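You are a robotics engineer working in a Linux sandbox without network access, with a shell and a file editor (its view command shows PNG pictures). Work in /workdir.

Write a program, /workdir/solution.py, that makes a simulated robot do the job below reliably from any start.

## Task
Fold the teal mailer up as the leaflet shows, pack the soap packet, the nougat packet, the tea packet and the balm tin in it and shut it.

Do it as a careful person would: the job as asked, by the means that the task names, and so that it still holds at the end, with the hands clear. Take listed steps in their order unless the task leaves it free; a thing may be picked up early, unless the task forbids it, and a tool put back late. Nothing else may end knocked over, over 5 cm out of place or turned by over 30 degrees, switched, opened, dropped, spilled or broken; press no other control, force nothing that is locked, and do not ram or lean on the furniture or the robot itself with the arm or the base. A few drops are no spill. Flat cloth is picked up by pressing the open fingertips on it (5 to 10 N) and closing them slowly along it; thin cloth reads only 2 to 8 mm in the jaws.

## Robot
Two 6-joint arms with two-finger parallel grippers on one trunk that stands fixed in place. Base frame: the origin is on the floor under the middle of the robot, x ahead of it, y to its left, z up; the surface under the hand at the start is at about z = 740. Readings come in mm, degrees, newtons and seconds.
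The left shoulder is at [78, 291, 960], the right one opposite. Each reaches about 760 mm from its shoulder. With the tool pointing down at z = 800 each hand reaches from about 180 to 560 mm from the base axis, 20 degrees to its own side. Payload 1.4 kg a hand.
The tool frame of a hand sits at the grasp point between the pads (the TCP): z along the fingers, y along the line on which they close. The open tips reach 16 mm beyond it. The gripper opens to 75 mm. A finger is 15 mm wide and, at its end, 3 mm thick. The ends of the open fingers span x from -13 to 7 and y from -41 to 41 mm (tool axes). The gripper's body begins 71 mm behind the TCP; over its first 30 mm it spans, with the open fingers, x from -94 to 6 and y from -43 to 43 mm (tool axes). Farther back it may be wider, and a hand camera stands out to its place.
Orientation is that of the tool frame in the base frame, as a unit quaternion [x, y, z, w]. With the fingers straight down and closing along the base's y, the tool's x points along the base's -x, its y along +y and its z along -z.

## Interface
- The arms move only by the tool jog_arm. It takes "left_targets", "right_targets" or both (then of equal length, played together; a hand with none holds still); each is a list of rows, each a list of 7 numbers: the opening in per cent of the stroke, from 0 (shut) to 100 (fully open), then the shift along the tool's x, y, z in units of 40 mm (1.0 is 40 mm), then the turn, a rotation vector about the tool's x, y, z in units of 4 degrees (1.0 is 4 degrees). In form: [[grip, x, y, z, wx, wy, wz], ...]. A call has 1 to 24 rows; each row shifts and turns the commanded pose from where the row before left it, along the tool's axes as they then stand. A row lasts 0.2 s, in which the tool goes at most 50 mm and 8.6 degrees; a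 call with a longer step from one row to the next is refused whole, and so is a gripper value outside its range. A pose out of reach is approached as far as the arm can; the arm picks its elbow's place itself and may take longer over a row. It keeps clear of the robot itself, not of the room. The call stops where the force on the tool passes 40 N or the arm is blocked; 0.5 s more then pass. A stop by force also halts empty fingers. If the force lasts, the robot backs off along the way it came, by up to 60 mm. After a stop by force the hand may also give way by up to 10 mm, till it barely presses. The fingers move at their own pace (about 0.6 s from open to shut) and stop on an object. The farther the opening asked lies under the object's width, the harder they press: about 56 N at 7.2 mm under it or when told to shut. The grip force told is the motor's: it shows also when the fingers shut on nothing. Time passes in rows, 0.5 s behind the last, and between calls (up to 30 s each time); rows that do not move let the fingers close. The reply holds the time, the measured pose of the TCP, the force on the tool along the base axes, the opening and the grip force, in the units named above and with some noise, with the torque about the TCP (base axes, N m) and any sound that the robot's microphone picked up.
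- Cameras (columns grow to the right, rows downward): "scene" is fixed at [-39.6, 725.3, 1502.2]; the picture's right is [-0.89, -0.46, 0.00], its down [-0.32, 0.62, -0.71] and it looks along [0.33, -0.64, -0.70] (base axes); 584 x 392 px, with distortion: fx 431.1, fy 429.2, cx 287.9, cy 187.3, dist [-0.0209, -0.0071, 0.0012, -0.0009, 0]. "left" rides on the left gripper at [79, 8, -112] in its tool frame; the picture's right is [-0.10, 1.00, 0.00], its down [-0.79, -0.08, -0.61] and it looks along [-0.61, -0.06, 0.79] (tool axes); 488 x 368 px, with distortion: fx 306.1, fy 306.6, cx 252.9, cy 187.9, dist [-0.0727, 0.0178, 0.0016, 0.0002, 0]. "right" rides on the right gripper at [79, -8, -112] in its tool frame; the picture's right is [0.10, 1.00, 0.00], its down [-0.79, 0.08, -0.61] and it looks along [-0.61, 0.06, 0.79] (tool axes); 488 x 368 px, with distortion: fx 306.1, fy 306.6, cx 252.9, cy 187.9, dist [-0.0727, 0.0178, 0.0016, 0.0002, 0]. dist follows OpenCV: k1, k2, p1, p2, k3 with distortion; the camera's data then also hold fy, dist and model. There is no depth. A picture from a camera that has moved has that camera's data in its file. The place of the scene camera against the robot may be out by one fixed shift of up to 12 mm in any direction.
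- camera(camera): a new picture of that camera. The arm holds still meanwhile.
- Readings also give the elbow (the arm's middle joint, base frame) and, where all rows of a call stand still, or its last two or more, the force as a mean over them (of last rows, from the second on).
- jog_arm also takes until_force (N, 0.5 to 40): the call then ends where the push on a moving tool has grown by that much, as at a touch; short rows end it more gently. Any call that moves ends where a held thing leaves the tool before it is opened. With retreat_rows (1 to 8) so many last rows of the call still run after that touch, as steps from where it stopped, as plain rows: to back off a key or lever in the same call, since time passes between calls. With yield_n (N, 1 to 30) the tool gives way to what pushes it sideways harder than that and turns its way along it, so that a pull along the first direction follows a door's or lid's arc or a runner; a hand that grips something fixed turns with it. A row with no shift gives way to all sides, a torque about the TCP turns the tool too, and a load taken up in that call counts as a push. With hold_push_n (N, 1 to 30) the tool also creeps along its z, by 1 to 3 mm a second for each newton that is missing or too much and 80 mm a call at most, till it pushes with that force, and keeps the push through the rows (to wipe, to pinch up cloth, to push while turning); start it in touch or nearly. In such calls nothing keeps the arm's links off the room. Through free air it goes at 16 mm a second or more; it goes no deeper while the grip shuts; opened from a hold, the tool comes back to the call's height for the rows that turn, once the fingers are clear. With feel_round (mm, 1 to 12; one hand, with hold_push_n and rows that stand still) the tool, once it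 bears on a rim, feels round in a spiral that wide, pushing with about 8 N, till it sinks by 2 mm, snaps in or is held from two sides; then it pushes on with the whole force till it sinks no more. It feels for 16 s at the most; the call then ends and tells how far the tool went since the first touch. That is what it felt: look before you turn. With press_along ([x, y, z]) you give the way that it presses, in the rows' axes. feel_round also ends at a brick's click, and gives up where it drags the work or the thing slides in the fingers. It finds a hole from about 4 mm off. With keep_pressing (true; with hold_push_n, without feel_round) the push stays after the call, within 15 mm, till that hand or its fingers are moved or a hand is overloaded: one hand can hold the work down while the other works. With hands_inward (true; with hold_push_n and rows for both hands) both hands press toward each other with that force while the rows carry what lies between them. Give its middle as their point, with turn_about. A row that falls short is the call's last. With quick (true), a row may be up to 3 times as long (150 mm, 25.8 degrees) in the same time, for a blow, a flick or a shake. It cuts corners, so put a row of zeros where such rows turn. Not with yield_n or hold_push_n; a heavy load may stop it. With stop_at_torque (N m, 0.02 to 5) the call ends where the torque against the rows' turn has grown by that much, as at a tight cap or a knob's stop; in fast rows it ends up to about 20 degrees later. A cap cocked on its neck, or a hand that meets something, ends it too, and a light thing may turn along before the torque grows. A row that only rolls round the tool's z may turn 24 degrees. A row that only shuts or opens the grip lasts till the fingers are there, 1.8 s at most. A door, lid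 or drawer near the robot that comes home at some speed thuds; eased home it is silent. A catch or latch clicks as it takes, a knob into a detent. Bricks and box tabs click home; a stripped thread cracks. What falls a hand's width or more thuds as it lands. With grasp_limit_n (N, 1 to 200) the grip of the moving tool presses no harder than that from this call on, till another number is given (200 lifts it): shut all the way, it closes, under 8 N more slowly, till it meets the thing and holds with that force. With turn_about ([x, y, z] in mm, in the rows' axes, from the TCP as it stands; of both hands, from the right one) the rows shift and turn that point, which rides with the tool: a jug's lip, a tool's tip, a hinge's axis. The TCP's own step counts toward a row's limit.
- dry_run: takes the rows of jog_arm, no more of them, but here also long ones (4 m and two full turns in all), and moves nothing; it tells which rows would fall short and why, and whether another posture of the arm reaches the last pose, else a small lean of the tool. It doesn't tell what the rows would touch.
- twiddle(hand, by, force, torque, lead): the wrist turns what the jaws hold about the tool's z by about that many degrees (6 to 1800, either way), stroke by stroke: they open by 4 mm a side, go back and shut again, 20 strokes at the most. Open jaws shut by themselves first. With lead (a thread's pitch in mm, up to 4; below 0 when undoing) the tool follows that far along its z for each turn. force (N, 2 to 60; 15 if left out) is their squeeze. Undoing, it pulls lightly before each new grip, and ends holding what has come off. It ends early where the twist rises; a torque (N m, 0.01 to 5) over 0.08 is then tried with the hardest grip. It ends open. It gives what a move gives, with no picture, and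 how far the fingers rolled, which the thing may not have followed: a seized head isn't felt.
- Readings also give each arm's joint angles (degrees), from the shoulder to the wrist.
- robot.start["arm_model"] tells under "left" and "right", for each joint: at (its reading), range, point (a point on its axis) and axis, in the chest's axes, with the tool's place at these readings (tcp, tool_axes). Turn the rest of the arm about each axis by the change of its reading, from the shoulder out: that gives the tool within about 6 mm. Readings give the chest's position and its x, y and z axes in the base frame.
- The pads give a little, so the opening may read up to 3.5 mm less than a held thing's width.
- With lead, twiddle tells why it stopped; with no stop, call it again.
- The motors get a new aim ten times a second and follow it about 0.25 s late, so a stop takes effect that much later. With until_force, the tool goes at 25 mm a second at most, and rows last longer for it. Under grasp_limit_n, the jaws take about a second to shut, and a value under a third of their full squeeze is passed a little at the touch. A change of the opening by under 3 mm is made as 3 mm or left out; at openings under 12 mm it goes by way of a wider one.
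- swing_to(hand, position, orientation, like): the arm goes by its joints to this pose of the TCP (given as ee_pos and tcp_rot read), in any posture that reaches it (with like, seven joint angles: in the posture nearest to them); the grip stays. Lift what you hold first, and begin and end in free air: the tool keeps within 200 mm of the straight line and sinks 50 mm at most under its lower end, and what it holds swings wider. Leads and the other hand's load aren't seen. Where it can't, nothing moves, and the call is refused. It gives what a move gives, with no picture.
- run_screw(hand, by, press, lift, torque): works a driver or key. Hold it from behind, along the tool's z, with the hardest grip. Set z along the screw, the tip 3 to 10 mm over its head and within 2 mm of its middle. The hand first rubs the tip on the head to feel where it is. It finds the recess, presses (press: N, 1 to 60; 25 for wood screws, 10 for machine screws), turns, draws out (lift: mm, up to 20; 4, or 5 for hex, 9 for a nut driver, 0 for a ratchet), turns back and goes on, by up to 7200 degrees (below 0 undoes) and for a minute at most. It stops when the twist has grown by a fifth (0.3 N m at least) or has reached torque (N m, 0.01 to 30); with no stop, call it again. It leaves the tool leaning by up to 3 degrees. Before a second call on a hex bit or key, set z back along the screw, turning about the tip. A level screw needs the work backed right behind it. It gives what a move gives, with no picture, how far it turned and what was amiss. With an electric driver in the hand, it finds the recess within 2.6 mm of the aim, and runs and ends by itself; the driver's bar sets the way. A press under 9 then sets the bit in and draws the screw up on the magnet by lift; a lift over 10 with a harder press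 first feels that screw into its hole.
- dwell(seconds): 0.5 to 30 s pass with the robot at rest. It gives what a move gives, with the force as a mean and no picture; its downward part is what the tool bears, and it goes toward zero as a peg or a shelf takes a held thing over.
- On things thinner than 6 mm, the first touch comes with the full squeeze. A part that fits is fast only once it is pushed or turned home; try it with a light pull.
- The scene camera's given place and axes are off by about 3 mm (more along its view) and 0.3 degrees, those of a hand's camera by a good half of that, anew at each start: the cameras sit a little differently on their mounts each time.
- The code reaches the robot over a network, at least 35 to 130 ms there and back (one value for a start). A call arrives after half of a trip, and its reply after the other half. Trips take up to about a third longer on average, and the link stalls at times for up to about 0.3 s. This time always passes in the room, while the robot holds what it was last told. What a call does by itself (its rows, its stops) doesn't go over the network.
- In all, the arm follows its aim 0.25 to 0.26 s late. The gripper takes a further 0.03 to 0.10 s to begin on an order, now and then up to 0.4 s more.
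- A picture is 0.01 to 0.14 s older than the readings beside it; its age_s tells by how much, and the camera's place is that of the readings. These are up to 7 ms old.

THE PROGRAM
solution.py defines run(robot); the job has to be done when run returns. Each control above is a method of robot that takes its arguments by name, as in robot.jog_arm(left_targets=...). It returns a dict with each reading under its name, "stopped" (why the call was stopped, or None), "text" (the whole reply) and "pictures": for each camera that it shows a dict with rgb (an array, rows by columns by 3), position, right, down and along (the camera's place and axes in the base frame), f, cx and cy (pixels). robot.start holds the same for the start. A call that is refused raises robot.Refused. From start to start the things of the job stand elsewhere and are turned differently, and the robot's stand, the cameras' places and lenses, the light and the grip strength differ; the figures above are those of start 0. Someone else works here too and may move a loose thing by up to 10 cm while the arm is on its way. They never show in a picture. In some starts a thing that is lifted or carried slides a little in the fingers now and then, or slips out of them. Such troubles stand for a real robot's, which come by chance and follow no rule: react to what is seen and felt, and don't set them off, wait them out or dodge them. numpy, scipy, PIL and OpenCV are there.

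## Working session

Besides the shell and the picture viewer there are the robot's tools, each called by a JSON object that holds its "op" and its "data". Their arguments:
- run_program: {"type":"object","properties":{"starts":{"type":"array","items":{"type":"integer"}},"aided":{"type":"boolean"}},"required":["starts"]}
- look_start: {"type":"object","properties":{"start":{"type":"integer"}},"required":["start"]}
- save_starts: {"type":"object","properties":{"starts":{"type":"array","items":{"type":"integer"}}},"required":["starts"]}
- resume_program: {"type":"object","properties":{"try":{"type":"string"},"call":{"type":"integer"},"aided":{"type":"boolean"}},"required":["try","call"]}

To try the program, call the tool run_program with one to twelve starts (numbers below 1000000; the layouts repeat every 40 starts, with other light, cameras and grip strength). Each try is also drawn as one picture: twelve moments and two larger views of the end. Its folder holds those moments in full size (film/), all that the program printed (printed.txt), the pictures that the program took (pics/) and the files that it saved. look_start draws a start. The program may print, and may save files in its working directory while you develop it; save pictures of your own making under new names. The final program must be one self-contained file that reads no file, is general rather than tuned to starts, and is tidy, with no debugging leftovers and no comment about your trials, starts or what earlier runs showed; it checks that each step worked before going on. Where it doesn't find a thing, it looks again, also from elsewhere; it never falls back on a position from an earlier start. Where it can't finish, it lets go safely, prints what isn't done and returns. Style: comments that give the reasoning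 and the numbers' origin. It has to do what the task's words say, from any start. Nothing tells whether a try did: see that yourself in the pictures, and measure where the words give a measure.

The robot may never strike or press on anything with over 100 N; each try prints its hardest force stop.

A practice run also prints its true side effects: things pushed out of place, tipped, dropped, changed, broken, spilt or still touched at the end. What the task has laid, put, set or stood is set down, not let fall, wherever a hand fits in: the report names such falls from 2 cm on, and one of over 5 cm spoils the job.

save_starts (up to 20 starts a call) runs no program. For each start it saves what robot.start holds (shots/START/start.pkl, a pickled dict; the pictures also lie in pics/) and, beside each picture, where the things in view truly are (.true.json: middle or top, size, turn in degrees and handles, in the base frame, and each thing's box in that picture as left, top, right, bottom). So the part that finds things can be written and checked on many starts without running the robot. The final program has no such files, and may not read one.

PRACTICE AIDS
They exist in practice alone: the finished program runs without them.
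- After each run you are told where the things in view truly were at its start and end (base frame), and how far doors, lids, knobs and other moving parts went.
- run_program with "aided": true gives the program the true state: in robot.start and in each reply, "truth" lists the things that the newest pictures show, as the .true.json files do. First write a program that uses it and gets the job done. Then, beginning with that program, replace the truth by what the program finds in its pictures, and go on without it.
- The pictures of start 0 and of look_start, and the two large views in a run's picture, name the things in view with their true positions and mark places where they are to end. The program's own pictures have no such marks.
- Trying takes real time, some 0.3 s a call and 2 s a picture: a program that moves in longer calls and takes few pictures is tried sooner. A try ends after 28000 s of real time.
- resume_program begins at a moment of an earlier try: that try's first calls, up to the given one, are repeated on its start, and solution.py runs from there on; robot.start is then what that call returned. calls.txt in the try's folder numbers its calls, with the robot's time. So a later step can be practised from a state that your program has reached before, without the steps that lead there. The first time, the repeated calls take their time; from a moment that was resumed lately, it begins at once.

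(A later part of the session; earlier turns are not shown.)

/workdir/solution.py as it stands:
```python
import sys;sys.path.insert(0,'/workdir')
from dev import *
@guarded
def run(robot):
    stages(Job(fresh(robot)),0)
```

```bash
cd /workdir; cat dev.py; cat full.sh mg.sh S.py; for s in 3 10; do echo "--- $s"; cut -c1-220 runs/097_start$s/log.txt | head -70; done
```

```text
"""dev harness: loads src/*.py into one namespace, logs, checkpoints"""
import glob,pickle,os,time,traceback
for _f in sorted(glob.glob('/workdir/src/*.py')): exec(compile(open(_f).read(),_f,'exec'))
np.set_printoptions(precision=1,suppress=True,linewidth=200)
def log(*a,**k):
    with open('log.txt','a') as f: print(*a,file=f,**k)
SHORT={'front wall':'F','back wall':'B','lid':'lid','tuck flap':'T','left front ear':'lfe','right front ear':'rfe','left back ear':'lbe','right back ear':'rbe','left outer wall':'lo','left wall top':'lt','left inner wall':'li','right outer wall':'ro','right wall top':'rt','right inner wall':'ri','left lid wing':'lw','right lid wing':'rw'}
class Spy:
    def __init__(s,robot,n=0):
        s.robot=robot;s.Refused=robot.Refused;s.start=dict(robot.start);s.n=n;s.truth={};s.see(robot.start);s.t=0
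    def see(s,r):
        s.truth={t['name']:t for t in r.get('truth',[])}
    def __getattr__(s,name):
        def call(**kw):
            r=getattr(s.robot,name)(**kw);s.n+=1;s.see(r);s.t=r.get('time',s.t)
            if r.get('stopped'): log('   #%d stopped: %s'%(s.n,r['stopped']))
            for l in r['text'].split('\n'):
                if any(w in l for w in('short','heard')): log('   #%d'%s.n,l[:200])
            return r
        return call
    def angles(s): return {v:s.truth['teal mailer '+k]['now'] for k,v in SHORT.items() if 'teal mailer '+k in s.truth}
    def state(s,only=None):
        m=s.truth.get('teal mailer');a=s.angles()
        return ('' if only else '#%d '%s.n)+s.delta(dict(a,**(dict(x=m['centre'][0],y=m['centre'][1],yaw=m['yaw'],tilt=m['tilt']) if m else {})))
    seen={}
    def delta(s,a):
        ch={k:v for k,v in a.items() if abs(v-s.seen.get(k,0))>=1.5};s.seen.update(ch);return ' '.join(f'{k}={v:.0f}' for k,v in ch.items())
    def box(s):
        m=s.truth['teal mailer'];return pose([*m['centre'][:2],740],rz(m['yaw']))
def save(name,rig,**kw):
    d={k:v for k,v in rig.__dict__.items() if k!='robot'}
    pickle.dump(dict(rig=d,n=rig.robot.n,**kw),open(f'ck_{name}.pkl','wb'));log(f'== ck {name} at call {rig.robot.n} t={rig.robot.t:.0f}')
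def load(robot,run,name):
    d=pickle.load(open(glob.glob(f'/workdir/runs/{run}*/ck_{name}.pkl'.replace('/*/','/'))[0],'rb'))
    rig=Rig.__new__(Rig);rig.__dict__.update(d['rig']);rig.robot=Spy(robot,d['n']);return rig,d
def tipT(B,p,R): return B@pose(np.array(p,float)-R@[0,0,TIP],R)
def tip(rig,h,B): return apply(inv(B)@rig.where(h),[0,0,TIP])
def shot(rig,*cams):
    for c in cams or ['scene']: rig.picture(c)
def relocate(rig,h,B):
    v=rig.picture(h);f=fit_camera(v,inv(B)@v.place,(30,20,12,8,5,3,3))
    Bn=v.place@inv(f[0]);p=apply(inv(Bn)@rig.where(h),[0,0,TIP]);w=apply(Bn,[p[0],p[1],0])
    R=rz(yaw_of(Bn));return pose([*(w-R@[p[0],p[1],0])[:2],740],R)
def ptT(B,p,R,pt): return B@pose(np.array(p,float)-R@np.array(pt,float),R)
def ptat(rig,h,B,pt): return apply(inv(B)@rig.where(h),pt)
def leanof(rig,h,B):
    z=(inv(B)@rig.where(h))[:3,2];return np.degrees([np.arctan2(z[0],-z[2]),np.arctan2(z[1],-z[2])])
def segd(a0,a1,b0,b1):
    u=a1-a0;v=b1-b0;w=a0-b0
    a=(u*u).sum(-1)+1e-9;b=(u*v).sum(-1);c=(v*v).sum(-1)+1e-9;d=(u*w).sum(-1);e=(v*w).sum(-1)
    s=np.clip((b*e-c*d)/(a*c-b*b+1e-6),0,1);t=np.clip((b*s+e)/c,0,1);s=np.clip((b*t-d)/a,0,1)
    return np.linalg.norm(w+s[...,None]*u-t[...,None]*v,axis=-1)
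CAPN=['motor','back','front','cam','brk','rail','f+','f-','g+','g-','fore','wrist','w2']
def capsules(arm,q,op):
    T,P,A=arm.chain(q);s=arm.side;o=op/2
    C=np.array([[-44,0,-170,-44,0,-110,34],[-80,-28,-87,-80,28,-87,17],[-10,-28,-87,-10,28,-87,17],[85,-8,-112,85,8,-112,24],[0,0,-110,70,0,-120,14],[-44,-45,-95,-44,45,-95,14],
     [0,o+2,12,0,o+12,-60,7],[0,-o-2,12,0,-o-12,-60,7],[0,o+2,12,-80,o+12,-58,7],[0,-o-2,12,-80,-o-12,-58,7]],float)
    return np.r_[apply(T,C[:,:3]),P[2:5]],np.r_[apply(T,C[:,3:6]),P[3:6]],np.r_[C[:,6],40,50,30]
def clearance(arms,q,op=(0,0)):
    a0,a1,ra=capsules(arms[LEFT],q[0],op[0]);b0,b1,rb=capsules(arms[RIGHT],q[1],op[1])
    d=segd(a0[:,None],a1[:,None],b0[None],b1[None])-ra[:,None]-rb;i,j=np.unravel_index(d.argmin(),d.shape)
    return round(d.min()),CAPN[i],CAPN[j]
def offline(i=15):
    st=pickle.load(open(f'/workdir/shots/{i}/start.pkl','rb'));return {h:Arm(st,h) for h in HANDS}
def ik(arm,T,push=None):
    az=np.degrees(np.arctan2(T[1,3]-300*arm.side,T[0,3]-60));best=None
    for roll in (0,-80,80):
        c,q,m=arm.command_for(T,np.array([-az,30,90,60,90,roll]),push)
        if m<.5: return q
def guarded(f):
    def run(robot):
        t=time.time()
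        try: f(robot)
        except Exception: log(traceback.format_exc()[-500:])
        log('wall %.0f'%(time.time()-t))
    return run
SPY=[None]
def note(*a,end=None): log(*a,'|',SPY[0].state(end) if SPY[0] else '',end=';  ' if end else None)
_load=load
def load(robot,run,name):
    rig,d=_load(robot,run,name);SPY[0]=rig.robot;return rig,d
def fresh(robot):
    SPY[0]=Spy(robot);return Rig(SPY[0])
def truebox(spy):
    m=spy.truth['teal mailer'];B=pose([*m['centre'][:2],740],rz(m['yaw']));P=[];Q=[]
    for k,t in spy.truth.items():
        for nm,x in(('left outer wall',-98.3),('right outer wall',98.3)):
            if k.endswith(nm): P.append([x,0]);Q.append(t['pivot'][:2])
        for nm,y in(('front wall',-56.4),('back wall',56.4)):
            if k.endswith(nm): P.append([0,y]);Q.append(t['pivot'][:2])
    P=np.array(P+[[0,0]],float);Q=np.array(Q+[m['centre'][:2]])
    f=lambda x:np.r_[(P@rz(x[2])[:2,:2].T+x[:2]-Q).ravel(),x[2]-m['yaw']]
    x=least_squares(f,[*m['centre'][:2],m['yaw']]).x;return pose([x[0],x[1],740],rz(x[2]))
def cheat(F,off=(3.8,-.4,0)):
    F.rig.picture('scene');F.box=shifted(truebox(F.rig.robot),off);note('box',F.box[:2,3],round(yaw_of(F.box),1))
DEBUG=False
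ALL=[]
def keep(name,obj):
    import gzip;pickle.dump(obj,open(name+'.pkl','wb'))
def renew(v,gap=0,rig=None):
    d=dict(rgb=v.rgb,right=v.place[:3,0],down=v.place[:3,1],along=v.place[:3,2],position=v.place[:3,3],f=v.focal[0],fy=v.focal[1],cx=v.centre[0],cy=v.centre[1],dist=v.dist)
    w=View(d,v.name)
    if v.name in HANDS: w.hide(v.place@inv(v.seat),gap)
    return w
def miss(F,thing,place):
    q=np.round(np.array(getattr(thing,'quality',(0,0)))*[100,1]).astype(int);t=F.rig.robot.truth.get(thing.name)
    if place is None: return None,q
    if not t: return place[:2,3].round(),q
    return place[:2,3].round(),'err',place[:2,3]-t['centre'][:2],0 if thing.round else round((yaw_of(place)-t['yaw']+90)%180-90),q
def slim(v):
    w=View.__new__(View);w.__dict__.update({k:x for k,x in v.__dict__.items() if k not in('cool','teal','warm','hue','vivid','bright','chroma')});return w
def fat(v):
    w=renew(v);w.clear=v.clear;return w
LONG={'F':'front','B':'back','lid':'lid','T':'tuck','lfe':'left front ear','rfe':'right front ear','lbe':'left back ear','rbe':'right back ear','lo':'left outer','lt':'left top','li':'left inner','ro':'right outer','rt':'right top','ri':'right inner','lw':'left wing','rw':'right wing'}
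SEEN=[]
def seen(F,views,before,doubtful,agreement):
    spy=F.rig.robot;tb=truebox(spy) if 'teal mailer' in spy.truth else None;ta=spy.angles()
    SEEN.append(dict(V=[slim(v) for v in views],before=before,doubtful=doubtful,fixed=F.fixed,box=F.box,angles=dict(F.angles),tb=tb,ta=dict(spy.seen),n=spy.n))
    bad={k:round(F.angles[LONG[k]]) for k,v in ta.items() if abs(F.angles[LONG[k]]-v)>7 or LONG[k] in doubtful}
    note('SEE',F.box[:2,3].round(),round(yaw_of(F.box),1),'' if tb is None else 'err %.0f %.0f %.1f'%(*(F.box-tb)[:2,3],wrap(yaw_of(F.box)-yaw_of(tb))),' '.join(f'{k}~{v}' for k,v in bad.items()),'%.2f'%agreement)
def ck(F,name): save(name,F.rig,F={k:v for k,v in F.__dict__.items() if k!='rig'})
def resume(robot,run,name):
    rig,d=load(robot,run,name);F=Job(rig);F.__dict__.update(d['F']);return F
STAGES=['calibrate','clear_table','line_up','calibrate','stand_back_wall','face_robot','stand_front_wall','fold_ears','stand_outer_walls','lock_side_walls','pack_all','fold_wings','close_lid']
def stages(F,a=0,b=None):
    try:
        for i,n in list(enumerate(STAGES))[a:b]: getattr(F,n)();ck(F,str(i+1))
    finally:
        keep('views',dict(V=[(n,slim(v)) for n,v in ALL],hue=F.table and F.table.chroma));keep('seen',SEEN)
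def auto(robot,*cands):
    """resume from whichever of the checkpoints 'run:ck' matches robot.start"""
    for c in cands:
        run,name=c.split(':')
        for f in glob.glob(f'/workdir/runs/{run}*/ck_{name}.pkl'):
            r=pickle.load(open(f,'rb'))['rig']['reading']
            if np.abs(np.array(r['left_joint angles']+r['right_joint angles'])-np.array(robot.start['left_joint angles']+robot.start['right_joint angles'])).max()<0.25 and abs(r['time']-robot.start['time'])<3:
                log('resumed',f.split('/')[-2],name);return resume(robot,f.split('/')[-2]+'/',name),int(name)
    raise Exception('no checkpoint matches')
cat > /workdir/solution.py <<EOT
import sys;sys.path.insert(0,'/workdir')
from dev import *
@guarded
def run(robot):
    stages(Job(fresh(robot)),0${1:+,$1})
EOT
# mg.sh end 'pre-code' run:ck ...  -> solution.py resuming at whichever checkpoint matches
end=$1; pre=$2; shift; shift
cat > /workdir/solution.py <<EOT
import sys;sys.path.insert(0,'/workdir')
import dev
from dev import *
@guarded
def run(robot):
    F,k=auto(robot,*'$*'.split())
    $pre
    stages(F,k,$end)
EOT
for c in "$@"; do grep -H "== ck ${c#*:} " /workdir/runs/${c%:*}*/log.txt | sed 's#/workdir/runs/##; s#/log.txt:==##'; done
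"""condensed batch summary"""
import sys,glob,re,os
n=sys.argv[1] if len(sys.argv)>1 else sorted(os.listdir('/workdir/runs'))[-1][:3]
for d in sorted(glob.glob(f'/workdir/runs/{n}_*'),key=lambda d:int(d.split('start')[-1])):
    L=open(d+'/log.txt').read().split('\n');out=[];see=0;st={}
    for l in L:
        if '|' in l: st.update(re.findall(r'(\w+)=(-?\d+)',l.split('|')[-1]))
        if l.startswith(('SEE','shove','aside')): see+=1
        m=re.match(r'== ck (\w+) at call (\d+) t=(\d+)',l)
        if m: out.append(f'[{m[1]}:{see}]');see=0;t=m[3]
        elif l.startswith('TROUBLE'): out.append('!'+l[8:60].split('|')[0].strip()+';')
        elif 'limit at' in l: out.append('FORCE'+l.split()[0])
        elif 'blocked' in l: out.append('BLOCK'+l.split()[0])
        elif 'out of reach' in l: out.append('REACH'+l.split()[0])
        elif re.match(r'(dev\.)?\w*(Trouble|Error)',l): out.append('END '+l[:90])
        elif l.startswith('wall'): out.append(l)
    print(d.split('_')[-1],' '.join(out),'| lid=%s T=%s'%(st.get('lid'),st.get('T')))
--- 3
blank [312. 168.] -51 0.86 | #0 x=314 y=166 yaw=-51
calibrated [6, 6] 0.71 [303.2 164.9] -49.3 | #39 
== ck 1 at call 39 t=60
spot soap packet [188. 460.] | #61 
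spot nougat packet [272. 428.] | #61 
spot tea packet [ 388. -184.] | #61 
spot balm tin [ 420. -272.] | #61 
  see soap packet [186. 454.] err [-18.   1.] 0 [  87 4448] | #65 
aside soap packet 180 15 -20 -20 to [375. 470.] | #65 
  see soap packet [184. 450.] err [-19.6  -3. ] 1 [  95 5014] | #69 
  grip 40 0.0 13.5 [ 4.8 -0.   6.5] | #75 
TROUBLE the jaws missed the soap packet | #75 
  see soap packet [161. 457.] err [-18.   2.] 0 [  84 4055] | #85 
TROUBLE the soap packet is out of reach | #85 
  see soap packet [159. 457.] err [-20.4   2. ] 0 [  82 4371] | #96 
TROUBLE the soap packet is out of reach | #96 
  see soap packet [158. 456.] err [-21.   1.] 0 [  81 4402] | #108 
TROUBLE the soap packet is out of reach | #108 
  see soap packet [158. 457.] err [-21.   2.] 2 [  75 4366] | #120 
TROUBLE the soap packet is out of reach | #120 
  see soap packet [157. 456.] err [-22.   1.] 5 [  76 4370] | #132 
rate(STAGES))[a:b]: getattr(F,n)();ck(F,str(i+1))
                                             ~~~~~~~~~~~~^^
  File "/workdir/src/i_things.py", line 199, in clear_table
    self.persist(f"the {thing.name} is still in the way", lambda: self.set_aside(thing), cleared)
    ~~~~~~~~~~~~^^^^^^^^^^^^^^^^^^^^^^^^^^^^^^^^^^^^^^^^^^^^^^^^^^^^^^^^^^^^^^^^^^^^^^^^^^^^^^^^^
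  File "/workdir/src/i_things.py", line 214, in persist
    raise Trouble(complaint)
dev.Trouble: the soap packet is still in the way

wall 246
--- 10
blank [ 304. -168.] -15 0.76 | #0 x=303 y=-163 yaw=-14
calibrated [6, 6] 0.76 [ 302.9 -161.7] -13.4 | #39 
== ck 1 at call 39 t=59
spot soap packet [192. 116.] | #61 
spot nougat packet [276. 204.] | #61 
spot tea packet [ 244. -532.] | #61 
spot balm tin [ 464. -448.] | #61 
  see tea packet [ 237. -544.] err [1.8 3. ] -4 [  74 4694] | #65 
aside tea packet 0 0 -20 0 to [ 360. -470.] | #65 
  see tea packet [ 237. -544.] err [2. 3.] 1 [  97 5827] | #68 
  grip 44 43.6 6.0 [-0.1 -0.5 -2.1] | #73 
  see tea packet [ 358. -470.] err [0.6 3. ] 2 [  83 5300] | #83 
  see balm tin [ 464. -472.] err [1. 3.] 0 [  92 2998] | #87 
  see nougat packet [290. 199.] err [-2.  2.] 1 [  95 3737] | #91 
aside nougat packet 0 0 0 0 to [375. 470.] | #91 
  see nougat packet [290. 199.] err [-2.2  2.4] 1 [  96 5279] | #94 
  grip 30 29.2 6.4 [-0.8  1.2 -0.6] | #100 
  see nougat packet [373. 470.] err [-7.6  5.4] 0 [  93 3994] | #111 
  see soap packet [191. 128.] err [-1.6 -2. ] 2 [  94 4596] | #115 
aside soap packet 180 -15 50 -20 to [480. 470.] | #115 
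   #116 left hand out of reach, approached as far as the arm can: row 5 (row 5: the arm would meet the robot's body; short by 3.0 mm and 4.0 degrees)
   #119 left hand out of reach, approached as far as the arm can: row 1 (row 1: the arm would meet the robot's body; short by 4.0 mm and 5.0 degrees)
   #122 left hand out of reach, approached as far as the arm can: row 1 (row 1: the arm would meet the robot's body; short by 4.0 mm and 5.0 degrees)
TROUBLE an arm was stopped on its way | #124 
  see soap packet [191. 128.] err [-2.  -2.4] 0 [  91 4410] | #132 
aside soap packet 180 -15 50 -20 to [480. 470.] | #132 
   #133 left hand out of reach, approached as far as the arm can: row 5 (row 5: the arm would meet the robot's body; short by 4.0 mm and 6.0 degrees)
   #135 left hand out of reach, approached as far as the arm can: row 1 (row 1: the arm would meet the robot's body; short by 4.0 mm and 6.0 degrees)
   #138 left hand out of reach, approached as far as the arm can: row 1 (row 1: the arm would meet the robot's body; short by 4.0 mm and 6.0 degrees)
TROUBLE an arm was stopped on its way | #139 
  see soap packet [191. 128.] err [-2. -2.] 2 [  95 4300] | #147 
aside soap packet 180 -15 50 -20 to [480. 470.] | #147 
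   #148 left hand out of reach, approached as far as the arm can: row 5 (row 5: the arm would meet the robot's body; short by 4.0 mm and 5.0 degrees)
   #151 left hand out of reach, approached as far as the arm can: row 1 (row 1: the arm would meet the robot's body; short by 3.0 mm and 5.0 degrees)
   #154 left hand out of reach, approached as far as the arm can: row 1 (row 1: the arm would meet the robot's body; short by 4.0 mm and 6.0 degrees)
TROUBLE an arm was stopped on its way | #156 
  see soap packet [191. 128.] err [-2.  -2.4] 0 [  91 4310] | #164 
aside soap packet 180 -15 50 -20 to [480. 470.] | #164 
   #165 left hand out of reach, approached as far as the arm can: row 5 (row 5: the arm would meet the robot's body; short by 4.0 mm and 6.0 degrees)
   #167 left hand out of reach, approached as far as the arm can: row 1 (row 1: the arm would meet the robot's body; short by 4.0 mm and 5.0 degrees)
   #169 left hand out of reach, approached as far as the arm can: row 1 (row 1: the arm would meet the robot's body; short by 3.0 mm and 5.0 degrees)
TROUBLE an arm was stopped on its way | #170 
  see soap packet [191. 128.] err [-2. -2.] 1 [  92 4441] | #178 
aside soap packet 180 -15 50 -20 to [480. 470.] | #178 
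   #179 left hand out of reach, approached as far as the arm can: row 5 (row 5: the arm would meet the robot's body; short by 4.0 mm and 6.0 degrees)
   #182 left hand out of reach, approached as far as the arm can: row 1 (row 1: the arm would meet the robot's body; short by 4.0 mm and 5.0 degrees)
   #185 left hand out of reach, approached as far as the arm can: row 1 (row 1: the arm would meet the robot's body; short by 3.0 mm and 5.0 degrees)
TROUBLE an arm was stopped on its way | #187 
  see soap packet [191. 128.] err [-2.  -2.4] 1 [  96 4405] | #195 
rate(STAGES))[a:b]: getattr(F,n)();ck(F,str(i+1))
                                             ~~~~~~~~~~~~^^
  File "/workdir/src/i_things.py", line 199, in clear_table
    self.persist(f"the {thing.name} is still in the way", lambda: self.set_aside(thing), cleared)
    ~~~~~~~~~~~~^^^^^^^^^^^^^^^^^^^^^^^^^^^^^^^^^^^^^^^^^^^^^^^^^^^^^^^^^^^^^^^^^^^^^^^^^^^^^^^^^
  File "/workdir/src/i_things.py", line 214, in persist
    raise Trouble(complaint)
dev.Trouble: the soap packet is still in the way

wall 255
```

```bash
cd /workdir; awk '/== ck 8/,0' runs/097_start4/log.txt | cut -c1-260 | head -90
```

```text
== ck 8 at call 516 t=793
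pin [-10.3  -6.6  -3.6] [ 1.2 -2.1 24.8] | #520 
    [234.  14.   0.  54.] [234. -10.  15.] 0.0 | #522 
    [206.   5.   0.  54.] [209.  -6.   7.] 0.0 | #523 rt=2 ri=22
    [ 82.9 102.4   0.   54. ] [ 87. -10. 102.] 0.0 | #525 rfe=86 rbe=85 ro=79 rt=8 ri=35
    [190.  70.   0.  54.] [190. -11.  70.] 0.0 | #526 rfe=78 rbe=73 ro=37 rt=1 ri=22
SEE [452.   9.] -91.4 err -7 -2 -0.5 lbe~85 ro~38 0.93 | #539 
pin [14.6 -9.1 -2.1] [ 1.5  2.5 14.3] | #543 
    [234.  14.   0.  54.] [-233.  -11.   16.] 0.0 | #545 
    [206.   5.   0.  54.] [-209.   -9.    6.] 0.0 | #546 
    [ 82.9 102.4   0.   54. ] [-86.  -8. 104.] 0.0 | #548 lfe=87 lbe=86 lo=81 lt=8 li=36
    [190.  70.   0.  54.] [-189.  -10.   72.] 0.0 | #549 lfe=78 lbe=74 lo=38 lt=1 li=23
SEE [452.   8.] -91.1 err -7 -3 -0.2 rbe~92 lo~40 0.91 | #562 
== ck 9 at call 562 t=876
pin [14.4 -8.  -2.4] [ 0.7  1.5 15.8] | #565 
rails [-91.2  -2.   55.1] | #568 lo=13 lt=3 li=30
square [-95.    0.   47.8] [-1.8  1.9 14.4] | #569 F=81 B=82 lfe=76 lbe=69 lt=1 li=24 ro=34
clamped 2.5 [150.  -10.6  34.8] | #576 li=22 rt=6 ri=11
turned 2.8 [141.3  -9.6  38.4] | #577 rbe=75 lo=15 li=20 ro=36 rt=77 ri=17
off | #580 lfe=75 lbe=68 rbe=73 ro=31 rt=38
    [175.  33.  36.  54.] [176.  -7.  36.] 35.6 | #582 ro=33 ri=19
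down [101.2 -13.9  14.5] | #599 rfe=89 rbe=89 lt=-1 li=18 ro=89 rt=80 ri=82
pinched 0 8.4 [ 96.3 -11.3  16.5] | #600 F=83 lfe=72 lbe=66 rt=68 ri=112 y=8
    [101.5  30.   13.    0. ] [101. -12.  24.] 12.4 | #601 lo=18 ri=106 tilt=2
again 8.6 | #602 lbe=64 rt=70 ri=110 y=6
light 9.3 | #603 
slid [ 98.8 -13.8  10.6] 9.3 | #604 lfe=68 lbe=62 lo=16 ro=90 tilt=0
    [101.5  30.   13.    0. ] [104. -12.  26.] 12.8 | #606 rt=68 ri=107
again 8.5 | #607 ri=111
light 9.2 | #608 
slid [ 97.3 -12.8   8.8] 9.3 | #609 rt=72 ri=109
    [101.5  30.   13.    0. ] [103. -10.  25.] 12.8 | #611 rt=68 ri=107
again 8.5 | #612 ri=111
light 9.2 | #613 
slid [ 98.4 -11.3  10.5] 9.3 | #614 rt=72 ri=108
off | #617 lfe=66 lbe=60 lo=14 ro=83 rt=53 ri=78 y=0 tilt=7
seat [80.8 -0.2 54.1] | #620 lfe=58 rfe=86 lbe=52 rbe=86 lo=6 ro=61 rt=38 ri=82 y=-2 tilt=0
SEE [455.  -5.] -90.2 err -5 -3 -0.2 lfe~76 rfe~90 rbe~90 lo~10 lt~4 li~20 ro~68 rt~101 ri~96 0.94 | #635 lfe=63 rfe=82 rbe=78 lo=18 ro=51 rt=42 ri=66
pin [13.5 -9.2 -2.5] [-0.7  1.1 16.8] | #638 B=79 lbe=60
rails [-87.3  -7.2  51.6] | #641 
square [-88.4 -13.3  47.9] [-1.7  0.  14.2] | #642 F=92 lfe=61 rfe=88 lo=1 ro=49
    [175.  33.  36.  54.] [176.  -7.  34.] 36.0 | #646 
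   #670 stopped: stopped in row 1 (right hand): the held thing left the tool; the commanded pose is now the measured one
down [96.2 -3.3 18.8] | #674 rbe=89 lo=2 ro=89 rt=48 ri=109 x=465 y=1 yaw=-89
pinched 0 8.4 [91.2 -4.6 20.2] | #675 rfe=90 rt=55 ri=124 x=463
    [101.5  30.   13.    0. ] [96. -6. 28.] 14.0 | #676 rt=48 y=-1 tilt=2
again 8.6 | #677 rt=55 x=461 yaw=-91
light 10.3 | #678 ri=121
slid [ 93.1 -12.6   9.5] 9.8 | #679 rt=60 ri=120 x=459 tilt=0
    [101.5  30.   13.    0. ] [ 98. -12.  25.] 12.7 | #681 ri=116 tilt=3
again 8.9 | #682 rt=62 y=-3
light 9.7 | #683 
slid [ 95.  -16.4  10.1] 9.9 | #684 x=457 yaw=-93 tilt=0
    [101.5  30.   13.    0. ] [ 98. -12.  24.] 12.7 | #686 ri=114 tilt=3
again 9.0 | #687 rt=64 ri=116
light 9.5 | #688 
slid [ 95.1 -16.6  10.8] 9.9 | #689 tilt=0
off | #692 rbe=86 ro=76 rt=44 ri=72 tilt=3
seat [77.7 -0.3 59.3] | #695 rfe=88 lo=1 ro=56 rt=37 ri=79 tilt=0
SEE [452.  -6.] -92.8 err -5 -2 -0.2 lfe~76 rfe~90 rbe~90 lt~7 li~16 ro~47 rt~99 ri~61 0.95 | #710 lfe=63 rfe=82 rbe=78 ro=51 rt=38 ri=72
pin [15.  -8.7 -1.9] [ 0.8  1.2 16.3] | #713 F=84 lo=11
rails [-86.4  -5.9  51.7] | #716 lfe=61 ro=50
square [-86.9 -11.8  47.5] [ 2.6  1.2 14. ] | #717 F=92 lfe=59 rfe=88 lo=1
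    [175.  33.  36.  54.] [176.  -9.  34.] 36.0 | #721 
   #736 stopped: stopped in row 2 (right hand): the held thing left the tool; the commanded pose is now the measured one
down [95.7 -3.  22. ] | #742 lfe=61 rbe=89 lo=2 ro=89 rt=46 ri=110 x=461
pinched 0 8.5 [92.3 -3.7 23.6] | #743 rfe=90 rt=55 ri=124 x=459
    [101.5  30.   13.    0. ] [98. -5. 31.] 13.8 | #744 rt=49 ri=122 tilt=2
again 8.4 | #745 rt=56 ri=124
light 9.7 | #746 ri=121
slid [94.1 -8.5 14.1] 9.3 | #747 rt=60 ri=119 x=456 y=-5 tilt=0
    [101.5  30.   13.    0. ] [100.  -9.  27.] 14.2 | #749 ri=115 yaw=-95 tilt=3
again 8.9 | #750 rt=62 ri=118
light 9.5 | #751 
slid [ 95.8 -14.5  11.2] 9.9 | #752 lfe=59 x=453 tilt=0
    [101.5  30.   13.    0. ] [ 98. -11.  26.] 12.8 | #754 ri=114 x=455 tilt=3
again 9.0 | #755 rt=64 ri=116
light 9.6 | #756 
slid [ 96.  -15.   10.7] 9.9 | #757 x=453 tilt=0
off | #760 lfe=61 rbe=87 ro=78 rt=44 ri=73 tilt=3
seat [77.5  0.1 60.1] | #763 rfe=88 rbe=85 lo=1 ro=56 rt=36 ri=80 tilt=0
SEE [452. -12.] -93.7 err -2 -6 1.4 T~19 lfe~76 rfe~90 rbe~90 li~10 ro~65 rt~100 ri~96 0.94 | #778 lfe=63 rfe=82 rbe=78 ro=51 rt=38 ri=73
pin [14.1 -9.2 -2.2] [ 1.6  2.1 16.4] | #781 F=83
rails [-86.3  -6.3  51.7] | #784 lo=11
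square [-88.1 -11.3  46.8] [ 1.  -0.3 14.2] | #785 F=92 lfe=59 rfe=88 lo=1 ro=48
    [175.  33.  36.  54.] [176.  -9.  34.] 36.0 | #789 y=-7
down [81.4 27.9 55.5] | #815 lfe=70 rbe=90 ro=89 ri=70 x=477 y=5 yaw=-82
pinched 0 0.0 [73.4 31.8 62.3] | #816 lo=3 rt=52 ri=77
    [101.5  30.   13.    0. ] [74. 30. 63.] 12.8 | #817 rbe=89 ro=87 ri=73
again 0.0 | #818 ri=82
```

```bash
cd /workdir; cat src/f_fold.py src/g_walls.py
```

```text
# ----------------------------------------------------------------- folding




def level(degrees):
    return np.array([cosd(degrees), sind(degrees), 0.0])


def other(hand):
    return RIGHT if hand == LEFT else LEFT


class Crease:
    """A point on a crease of the blank lying on the table, the direction from its flap to
    the panel that the flap folds onto, and the flap's length."""

    def __init__(self, x, y, inward, length):
        self.point, self.inward, self.length = np.array([x, y, 0.0]), inward, length

    def arc(self, radius, angle):
        """The point of the flap's underside at this radius when it is folded by `angle`."""
        across, out = level(self.inward), CARD / 2
        return (self.point + UP * out + radius * (UP * sind(angle) - across * cosd(angle))
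                - out * (UP * cosd(angle) + across * sind(angle)))

    def normal(self, angle):
        """The direction in which the flap moves at that angle."""
        return UP * cosd(angle) + level(self.inward) * sind(angle)


class Folder:
    """Hand movements on the mailer, given in its frame."""

    def __init__(self, rig):
        self.rig = rig
        self.box = np.eye(4)
        self.angles = dict.fromkeys(HINGES, 0.0)

    def at(self, point, rot, jaw=0.0):
        """The tool pose that puts the fingertips (or the one `jaw` mm along the tool's y) on a point."""
        return self.box @ pose(np.asarray(point, float) - rot @ (0, jaw, TIP), rot)

    def own(self, hand, point, rot, jaw=0.0):
        """The same for figures given for the right hand, mirrored across the box for the left."""
        if hand == RIGHT:
            return self.at(point, rot, jaw)
        return self.at(np.multiply(point, (-1, 1, 1)), rot * np.outer((-1, 1, 1), (1, -1, 1)), -jaw)

    def way(self, hand, direction):
        return self.box[:3, :3] @ np.multiply(direction, (1 if hand == RIGHT else -1, 1, 1))

    def tip(self, hand, jaw=0.0):
        return apply(inv(self.box) @ self.rig.where(hand), (0, jaw, TIP))

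    def choose(self, hand, options, path_of):
        """The first of several ways to hold the hand that keeps well off the joints' limits, else the best.
        Each gives poses and pushes, which have to be in reach even if the mailer slips 8 mm toward the robot."""
        scores = []
        for poses, pushes in map(path_of, options):
            scores.append(min(self.rig.ease(hand, [shifted(p, (x, 0, 0)) for p in poses], pushes) for x in (0, -8)))
            if scores[-1] > 12:
                break
        if max(scores) < 0:
            raise Trouble(f"the {hand} arm can't reach the mailer there")
        return options[int(np.argmax(scores))]

    def park(self, *hands, out=290.0, target=(410, 0, TABLE)):
        """Out of the other hand's way, with the camera on the middle of the table."""
        self.rig.travel({h: gaze((320, out * self.rig.arms[h].side, 1010), target) for h in hands},
                        {h: STROKE for h in hands})

    def stow(self, *hands):
        """Far out to the side, which leaves the whole middle to the other hand."""
        self.rig.travel({h: pose((310, 400 * self.rig.arms[h].side, 1000), hand_down(0, 12, 0)) for h in hands})

    def rise(self, hand, by=70.0):
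        aim = self.rig.aim[hand]
        self.rig.play({hand: [aim] + self.rig.steps(aim, [shifted(aim, UP * by)], 25)})

    def press(self, hand, target, force, jaw=0.0):
        """Come down on a pose from 12 mm above, slowly as the table is hard, and lean on it."""
        rig = self.rig
        rows = rig.steps(rig.aim[hand], [shifted(target, UP * 12)], 25)
        rows += rig.steps(rows[-1], [target], 4)
        pushes = [np.zeros(3)] * len(rows) + [(0, 0, -f, jaw) for f in np.linspace(3, force, 5)]
        rig.play({hand: rows + [target] * 6}, pushes={hand: pushes})

    def prise_path(self, crease, heading, pitch, inside=11.0):
        across = level(crease.inward)
        jaw = np.sign(hand_down(heading)[:, 1] @ across) / 2

        def rolled(angle, width):
            rot = turn(np.cross(UP, across), angle) @ hand_down(heading, pitch, heading)
            return self.at(crease.point + across * inside + UP * CARD, rot, jaw * width)

        return rolled, jaw

    def prise(self, hand, creases, pitches, roll=45.0):
        """Lift a flap off the table. No fingertip gets under flat card, so one finger presses beside
        the crease while the other squeezes the flap's edge, and the hand rolls about the first."""
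        rig = self.rig
        flat, force = -2.5, 26.0        # the outer finger stands on the table, a card's thickness lower

        def path(option):
            (rolled, jaw), width = self.prise_path(*option, 15), option[0].length + 11
            lean = (*(4 * self.box[:3, :3] @ level(option[0].inward) - force * UP), 1.1 * jaw * width)
            return ([shifted(rolled(flat, STROKE), UP * 60), rolled(flat, STROKE), *(rolled(a, width) for a in (flat, 20, roll)),
                     shifted(rolled(roll * 0.8, width), UP * 25), shifted(rolled(roll / 3, width), UP * 75)],
                    [0 * UP, -force * UP, lean, lean, lean, 0 * UP])

        option = self.choose(hand, [(c, c.inward + s, p) for p in pitches for c in creases for s in (90, -90)], path)
        crease, (rolled, jaw), inside = option[0], self.prise_path(*option), 11.0
        inward, width = self.box[:3, :3] @ level(crease.inward), crease.length + 11
        rig.travel({hand: shifted(rolled(flat, STROKE), UP * 60)}, {hand: STROKE})
        # The open jaws span a flap with 17 mm to spare, and the hand skids a few as it bears down.
        for _ in range(3):
            rolled = self.prise_path(*option, inside)[0]
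            self.press(hand, rolled(flat, STROKE), force, 0.55 * jaw * STROKE)
            short = 11 - (self.tip(hand, jaw * STROKE) - crease.point) @ level(crease.inward)
            note('  short', round(short, 1))
            if abs(short) < 2:
                break
            inside += short
        # The pressing finger slides under a squeeze of more than about 15 N. Should it do so under less,
        # the set widths keep it from crossing the crease before the flap is steep enough to stop it.
        lean = 4 * inward - force * UP
        rig.play({hand: [rolled(flat, g) for g in np.r_[np.linspace(STROKE, width, 4)[1:], [width] * 3]]},
                 {hand: crease.length + 1}, {hand: [(*lean, 0.6 * jaw * width)]}, grasp_limit_n=13)
        note('prise', option[0].point[:2], option[1:], 'caught', rig.gap(hand), rig.reading[hand + '_grasp_force'])
        width = min(width, max(crease.length, rig.gap(hand)))
        angles = np.r_[np.arange(flat, roll, 3), [roll] * 3]
        rig.play({hand: [rolled(a, width - 3 * a / roll) for a in angles]},
                 {hand: crease.length + 1 - 3.1 * np.searchsorted((12, 24, 36), angles)}, {hand: [(*lean, 1.1 * jaw * width)]})
        kept = rig.reading[hand + "_grasp_force"] > 4
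        note('  kept', rig.gap(hand), rig.reading[hand + "_grasp_force"])
        rig.play({hand: [rolled(roll, width)] * 3}, {hand: STROKE},
                 {hand: [(0, 0, -f, jaw * width) for f in (force, force / 2, 0)]}, grasp_limit_n=200)
        rig.move(hand, shifted(rolled(roll * 0.8, width), UP * 25), shifted(rolled(roll / 3, width), UP * 75), pace=20)
        note('  off')
        return kept

    def back_wall(self, hand, bend=142.0):
        """Scoop up the lid by the prised tuck and bend the back wall far over, while the other hand pins
        the floor. Both work on one line along the blank, or they would turn it."""
        rig, holder = self.rig, other(hand)
        back = Crease(0, 56.4, -90, 58)

        def mark(y, z, lean, x, swing):
            return self.own(hand, (x, y, z), rz(swing) @ hand_down(180, lean, -90))

        def pinned(x, swing):
            return self.own(hand, (x, -32, CARD + 2.5), rz(swing) @ hand_down(180, 54, 90))

        scoop = [(292, 64, 55), (292, 14, 55), (290, 4, 55), (262, 4, 55)]
        lift = [(y, z, 57) for y, z in ((258, 30), (245, 80), (205, 125), (160, 150), (115, 140), (88, 95))]
        angles = np.linspace(80, bend, 7)
        sweep = [(*back.arc(50, a)[1:], np.interp(a, (80, 120, 145), (55, 38, 30))) for a in angles]
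        swings = (0, 10, -10, 20, -20, 30, -30)
        x = float(np.clip((395 - self.box[0, 3]) / self.way(hand, (1, 0, 0))[0], -45, 45))
        swing = self.choose(hand, swings, lambda s: ([mark(*key, x, s) for key in scoop + lift + sweep], None))
        pin = pinned(x, self.choose(holder, swings, lambda s: ([pinned(x, s)] * 2, [0 * UP, -20 * UP])))
        scoop, lift, sweep = ([mark(*key, x, swing) for key in keys] for keys in (scoop, lift, sweep))
        note('back', round(x), swing)
        rig.travel({holder: shifted(pin, UP * 80), hand: scoop[0]}, {holder: 0, hand: 0})
        self.press(holder, pin, 20)
        rig.move(hand, scoop[1], pace=20)
        rig.move(hand, *scoop[2:], pace=5)
        note('under', self.tip(hand))
        rig.move(hand, *lift, pace=12)
        push, _ = rig.drive(hand, [(p, self.way(hand, back.normal(a))) for p, a in zip(sweep, angles)], 3, 8)
        rig.robot.dwell(seconds=8)
        rig.back_off(hand, sweep[-3::-2] + [mark(110, 75, 55, x, swing), mark(135, 205, 55, x + 40, swing)], push)
        self.rise(holder, 15)
        rig.move(holder, shifted(rig.aim[holder], self.box[:3, :3] @ (0, -90, 70)))
        note('off')

    def prise_front(self, hand):
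        return self.prise(hand, [Crease(x, -56.4, 90, 58.2) for x in (45, -45, 70, -70, 25, -25)], (8, 15, 0, 22))

    def prise_tuck(self, hand):
        return self.prise(hand, [Crease(x, 224.3, -90, 51.5) for x in (0, 25, -25, 48, -48)], (0, 8, 15, 22, -15))
def rolled_hand(roll, pitch=0.0, toward=180.0):
    """Jaws along the box's x and the gripper's back to the lid; the fingertips are pitched toward
    the lid, which keeps the body off it, and then swung by `roll` toward the middle of the box."""
    return rz(toward - 180) @ ry(roll) @ hand_down(90, pitch, 90)


class Builder(Folder):
    """The steps done with the front wall toward the robot. Each hand works on its own side;
    figures are given for the right one and mirrored for the left."""

    def carry(self, hand, goal, lift=35.0):
        """Take the blank by the top of its standing lid and set it down at `goal`."""
        rig, start = self.rig, self.box
        # The jaws draw the lid upright, wherever it leaned before.
        first, grasp, clear = (self.own(hand, point, hand_down(180, lean, 180)) for point, lean in (
            (apply(panel_poses(self.angles)["lid"], (35, 216, 0)), 45), ((35, 58, 160), 45), ((115, 45, 232), 35)))
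        grasp, clear, back = inv(start) @ grasp, inv(start) @ clear, pose((0, 0, -60))
        # It is turned before it goes forward, so that its side wall swings clear of the leaflet.
        way = [pose(blend(start, goal, moved)[:3, 3] + UP * lift, blend(start, goal, turned)[:3, :3]) @ grasp
               for moved, turned in ((0, 0), (0, 0.33), (0.35, 0.67), (1, 1))]
        rig.travel({hand: start @ clear}, {hand: STROKE})
        rig.move(hand, first @ back, first, pace=15)
        rig.grip(hand, 0)
        note('gripped', rig.gap(hand))
        if rig.gap(hand) < 1:
            raise Trouble("the jaws missed the lid")
        rig.move(hand, start @ grasp, *way, pace=12, spin=4)
        rig.settle(hand, way[-1])
        self.box = goal
        note('carried')
        rig.move(hand, shifted(rig.aim[hand], UP * -lift), pace=8)
        rig.grip(hand, STROKE)
        rig.move(hand, goal @ grasp @ back, goal @ clear, pace=20)
        note('put')

    def stand_by(self, hand, rot, opening):
        """Turn the hand where it can't touch the standing lid."""
        self.rig.travel({hand: self.own(hand, (200, -70, 150), rot)}, {hand: opening})

    def pin(self, hand, point=(0, 1), gap=44.0, pitch=42.0, tilt=0.0, heading=178.0):
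        """Press the floor down from the side. Two spread fingertips also keep it from turning."""
        rot, (x, y) = rx(tilt) @ hand_down(heading, pitch, heading), point
        self.stand_by(hand, rot, gap)
        self.rig.move(hand, self.own(hand, (x + 60, -12, 100), rot), self.own(hand, (x + 10, y / 2, 50), rot))
        self.press(hand, self.own(hand, (x, y, CARD + 5), rot), 28)
        note('pin', self.tip(hand), self.rig.force(hand))

    def pin_upright(self, hand):
        """Press the floor down from above, clear of a raised side wall."""
        rot = rolled_hand(10, 30)
        self.stand_by(hand, rot, 0)
        self.rig.move(hand, self.own(hand, (10, -30, 125), rot), self.own(hand, (10, -5, 45), rot))
        self.press(hand, self.own(hand, (10, 0, CARD + 4), rot), 18)
        note('pin', self.tip(hand), self.rig.force(hand))

    def unpin(self, hand):
        rig = self.rig
        rig.play({hand: [rig.aim[hand]] * 2})
        rig.move(hand, *(shifted(rig.aim[hand], self.way(hand, by)) for by in ((10, -5, 50), (40, -15, 95), (170, -50, 120))),
                 pace=30)

    def front_wall(self, hand, bend=140.0):
        rig, x, gap = self.rig, 18, 30
        front = Crease(x, -56.4, 90, 58.2)

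        def mark(point, lean):
            return self.own(hand, point, rx(lean) @ hand_down(180, 42, 180), gap / 2)

        scoop = [mark((x, -126, 50), 30), mark((x, -124, 18), 33), mark((x, -122, 10), 35), mark((x, -103, 10), 35)]
        sweep = [(mark(front.arc(47, a), 40), self.way(hand, front.normal(a))) for a in np.linspace(24, bend, 15)]
        self.pin(other(hand), (22, 20), 0, 47, 10, 180)
        rig.travel({hand: scoop[0]}, {hand: gap})
        rig.move(hand, scoop[1], pace=20)
        rig.move(hand, *scoop[2:], pace=5)
        note('under', self.tip(hand, -rig.arms[hand].side * gap / 2))
        push, _ = rig.drive(hand, sweep, 1.5, 10, -rig.arms[hand].side * gap / 2)
        note("held")
        rig.robot.dwell(seconds=8)
        rig.back_off(hand, [p for p, _ in sweep[-3:-9:-2]] + [mark((x + 20, -95, 90), 30)], push)
        self.unpin(other(hand))
        note('off')

    def ear(self, hand, end, bend=140.0):
        """Swing the ear of the back (end = 1) or front wall (-1) into the box, and tell whether it went.
        It is pushed low at first, or its wall would lean in and the ear would jam on the card below."""
        rig = self.rig

        def mark(radius, angle, behind):
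            x = radius * cosd(angle) + behind * sind(angle)
            y = behind * cosd(angle) - radius * sind(angle)
            toward = np.interp(angle, (0, 90, 140), (154, 152, 142) if end > 0 else (160, 155, 155))
            return self.own(hand, (95 + x, end * (57 + y), np.interp(angle, (30, 100), (20, 32))),
                            rolled_hand(52, 0, toward))

        start = [mark(75, 0, 28 if end > 0 else 45), mark(39, 0, 33 if end > 0 else 30)]
        sweep = [(mark(39, a, np.interp(a, (100, 140), (9, 5))), self.way(hand, (-sind(a), -end * cosd(a), 0)))
                 for a in np.linspace(0, bend, 11)]
        rig.travel({hand: shifted(start[0], UP * 50)}, {hand: 0})
        rig.move(hand, *start, pace=20)
        push, share = rig.drive(hand, sweep, 0.5, 5)
        note("held", round(share, 2))
        rig.robot.dwell(seconds=4)
        back = [sweep[max(round(share * len(sweep)) - i, 0)][0] for i in (3, 5)]
        rig.back_off(hand, back + [shifted(back[-1], self.way(hand, (60, 0, 50)))], push)
        note('off')
        return share > 0.8

    def prise_side(self, hand):
        side = 1 if hand == RIGHT else -1
        return self.prise(hand, [Crease(163 * side, 3, 90 + 90 * side, 54)], (25, 18, 32))

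    def square(self, hand, heading=3.0):
        """Lay the fingers' slanted backs on two ears and draw them together: the long walls stand up."""
        rig, rot = self.rig, hand_down(heading, 41, heading + 180)
        self.stand_by(hand, rot, 72)
        rig.move(hand, self.own(hand, (80, -5, 125), rot))
        self.press(hand, self.own(hand, (80, -3, 64), rot), 12)
        note('rails', self.tip(hand))
        gaps = np.linspace(72, 42, 8)
        rig.play({hand: [self.own(hand, (80, -3, z), rot) for z in np.linspace(64, 58, 8)]}, {hand: gaps},
                 {hand: [(0, 0, -14)]})
        note('square', self.tip(hand), rig.force(hand))

    def free_outer(self, hand):
        """Bend both ears far in: once the long walls stand, ears that gape hold the outer wall down."""
        rig, rot = self.rig, hand_down(178, 36, 178)
        self.stand_by(hand, rot, 34)
        rig.move(hand, self.own(hand, (140, 0, 115), rot), self.own(hand, (138, 0, 44), rot), pace=20)
        inside = self.own(hand, (48, 0, 33), rot)
        rig.move(hand, self.own(hand, (105, 0, 36), rot), inside, pace=6)
        rig.settle(hand, inside, most=10)
        note('ears in', self.tip(hand))
        rig.play({hand: [rig.aim[hand]] * 16}, {hand: [42, 50, 58, 66]})
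        note('spread', self.tip(hand))
        rig.move(hand, self.own(hand, (55, 0, 80), rot), self.own(hand, (100, -20, 140), rot), pace=10)
        note('off')

    def side_pose(self, hand, x, z, gap, roll):
        """The hand astride a side wall, with its outer fingertip at x, z."""
        return self.own(hand, (x, -10, z), rolled_hand(roll, 32), -gap / 2)

    def side_path(self, hand, keys, pace, push=(0, 0, 0)):
        keys = np.array(keys, float)
        rows = [keys[0]]
        for a, b in zip(keys, keys[1:]):
            count = int(np.ceil(np.abs(b - a).max() / pace))
            rows += [a + (b - a) * (i + 1) / count for i in range(count)]
        self.rig.play({hand: [self.side_pose(hand, *row) for row in rows]}, {hand: [row[2] for row in rows]},
                      {hand: [self.way(hand, push)]})
        note('   ', keys[-1], self.tip(hand, self.rig.arms[hand].side * self.rig.gap(hand) / 2).round(), self.rig.gap(hand))

    def outer_wall(self, hand):
        """Get under the prised inner wall and on to the outer wall, and stand that up."""
        self.rig.travel({hand: self.side_pose(hand, 236, 60, 0, 54)}, {hand: 0})
        self.side_path(hand, [(236, 60, 0, 54), (234, 14, 0, 54)], 15)
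        self.side_path(hand, [(234, 14, 0, 54), (230, 5, 0, 54), (206, 5, 0, 54)], 5)
        # Along this arc the flap doesn't slide on the finger, and the lowest crease has the most leverage.
        arc = [(101 + 104 * cosd(a), 104 * sind(a), 0, 54) for a in np.linspace(3, 100, 10)]
        self.side_path(hand, arc, 8)
        self.side_path(hand, arc[:-5:-1] + [(190, 70, 0, 54)], 15)

    def crease_top(self, hand, outer=33.0, short=4.5):
        """The wall's top is a strip 7 mm wide between two creases, and a push would bend only the prised
        one. So the jaws clamp that one flat and turn about the other."""
        rig = self.rig
        axis = np.array([98.3 + 58 * cosd(outer), -10, CARD / 2 + 58 * sind(outer)])

        def mark(angle):
            return self.own(hand, axis + short * ry(-outer - angle)[:, 0], rolled_hand(90 - outer - angle, 32))

        start = shifted(mark(18), self.way(hand, 70 * ry(-outer - 24)[:, 0]))
        rig.travel({hand: start}, {hand: 50})
        rig.move(hand, mark(18), pace=12)
        rig.settle(hand, mark(18), most=10)
        lead = rig.aim[hand][:3, 3] - mark(18)[:3, 3]
        rig.play({hand: [rig.aim[hand]] * 7}, {hand: 0}, grasp_limit_n=30)
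        note('clamped', rig.gap(hand), self.tip(hand))
        rig.move(hand, *(shifted(mark(a), lead) for a in np.linspace(18, 97, 18)), spin=5)
        note('turned', rig.gap(hand), self.tip(hand))
        rig.move(hand, *(mark(a) for a in np.linspace(97, 58, 8)))
        rig.grip(hand, 30, grasp_limit_n=200)
        rig.move(hand, shifted(mark(64), self.way(hand, 70 * ry(-outer - 64)[:, 0])), pace=20)
        note('off')

    def inner_wall(self, hand):
        """Roll the inner wall over the ears and pinch it against the outer wall."""
        rig = self.rig
        rig.travel({hand: self.side_pose(hand, 215, 95, 36, 40)}, {hand: 36})
        self.side_path(hand, [(215, 95, 36, 40), (200, 36, 36, 54), (175, 33, 36, 54)], 15)
        # The upper finger pushes, on a path that would slide it toward the wall's free edge:
        # its friction then straightens the inner crease and leaves the bend to the other.
        keys = [(156, 39, 36, 54), (134, 48, 36, 52), (115, 52, 36, 45), (102, 54, 36, 30), (102, 49, 36, 15),
                (102, 40, 33, 5), (101, 28, 29, 0), (101, 17, 27, 0)]
        rig.track(hand, [(self.side_pose(hand, *key), key[2]) for key in keys])
        note('down', self.tip(hand, rig.arms[hand].side * rig.gap(hand) / 2))
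        clicks = rig.clicks
        # The tabs jam on the floor unless the inner finger lifts them, which a small roll does.
        for roll in (0, 4, 8):
            rig.play({hand: [self.side_pose(hand, 100, 16, 10, roll)] * (3 if roll else 6)}, {hand: 0})
            note('pinched', roll, rig.gap(hand), self.tip(hand))
            if rig.gap(hand) < 12.5:
                break
        for _ in range(3):
            self.side_path(hand, [(101.5, 16, 13, 0), (101.5, 30, 13, 0)], 5)
            rig.play({hand: [self.side_pose(hand, 100, 30, 10, -1)] * 4}, {hand: 0})
            note('again', rig.gap(hand))
            # A light pinch sliding down the wall draws the tabs into their slots.
            rig.play({hand: [rig.aim[hand]] * 3}, grasp_limit_n=4)
            note('light', rig.gap(hand))
            rig.play({hand: [self.side_pose(hand, 100, z, 10, roll) for z, roll in zip(np.linspace(29, 11, 12), (0, -2, -2, 0) * 3)]},
                     pushes={hand: [(0, 0, -f) for f in (2, 4, 6)]})
            note('slid', self.tip(hand), rig.gap(hand))
            rig.play({hand: [self.side_pose(hand, 100, 14, 10, 0)] * 2}, grasp_limit_n=200)
            if rig.clicks > clicks:
                break
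        rig.play({hand: [rig.aim[hand]] * 4}, {hand: [13, 16, 22, 30]})
        self.rise(hand, 60)
        note('off')
        return rig.clicks - clicks

    def seat(self, hand):
        """Press a side wall's top with the fingers' backs: its tabs click home, and the box is held."""
        rig, rot = self.rig, hand_down(3, 41, 183)
        self.stand_by(hand, rot, 45)
        rig.move(hand, self.own(hand, (130, 0, 90), rot), self.own(hand, (75, 0, 85), rot), pace=20)
        self.press(hand, self.own(hand, (75, 0, 66), rot), 16)
        note('seat', self.tip(hand))

    def lift_off(self, hand):
        rig = self.rig
        rot, (x, y, _) = self.box[:3, :3].T @ rig.aim[hand][:3, :3], apply(inv(self.box) @ rig.aim[hand], (0, 0, TIP))
        rig.play({hand: [rig.aim[hand]] * 2})
        rig.move(hand, self.at((x, y - 10, 125), rot), self.at((-200 * rig.arms[hand].side, -70, 150), rot), pace=30)
```

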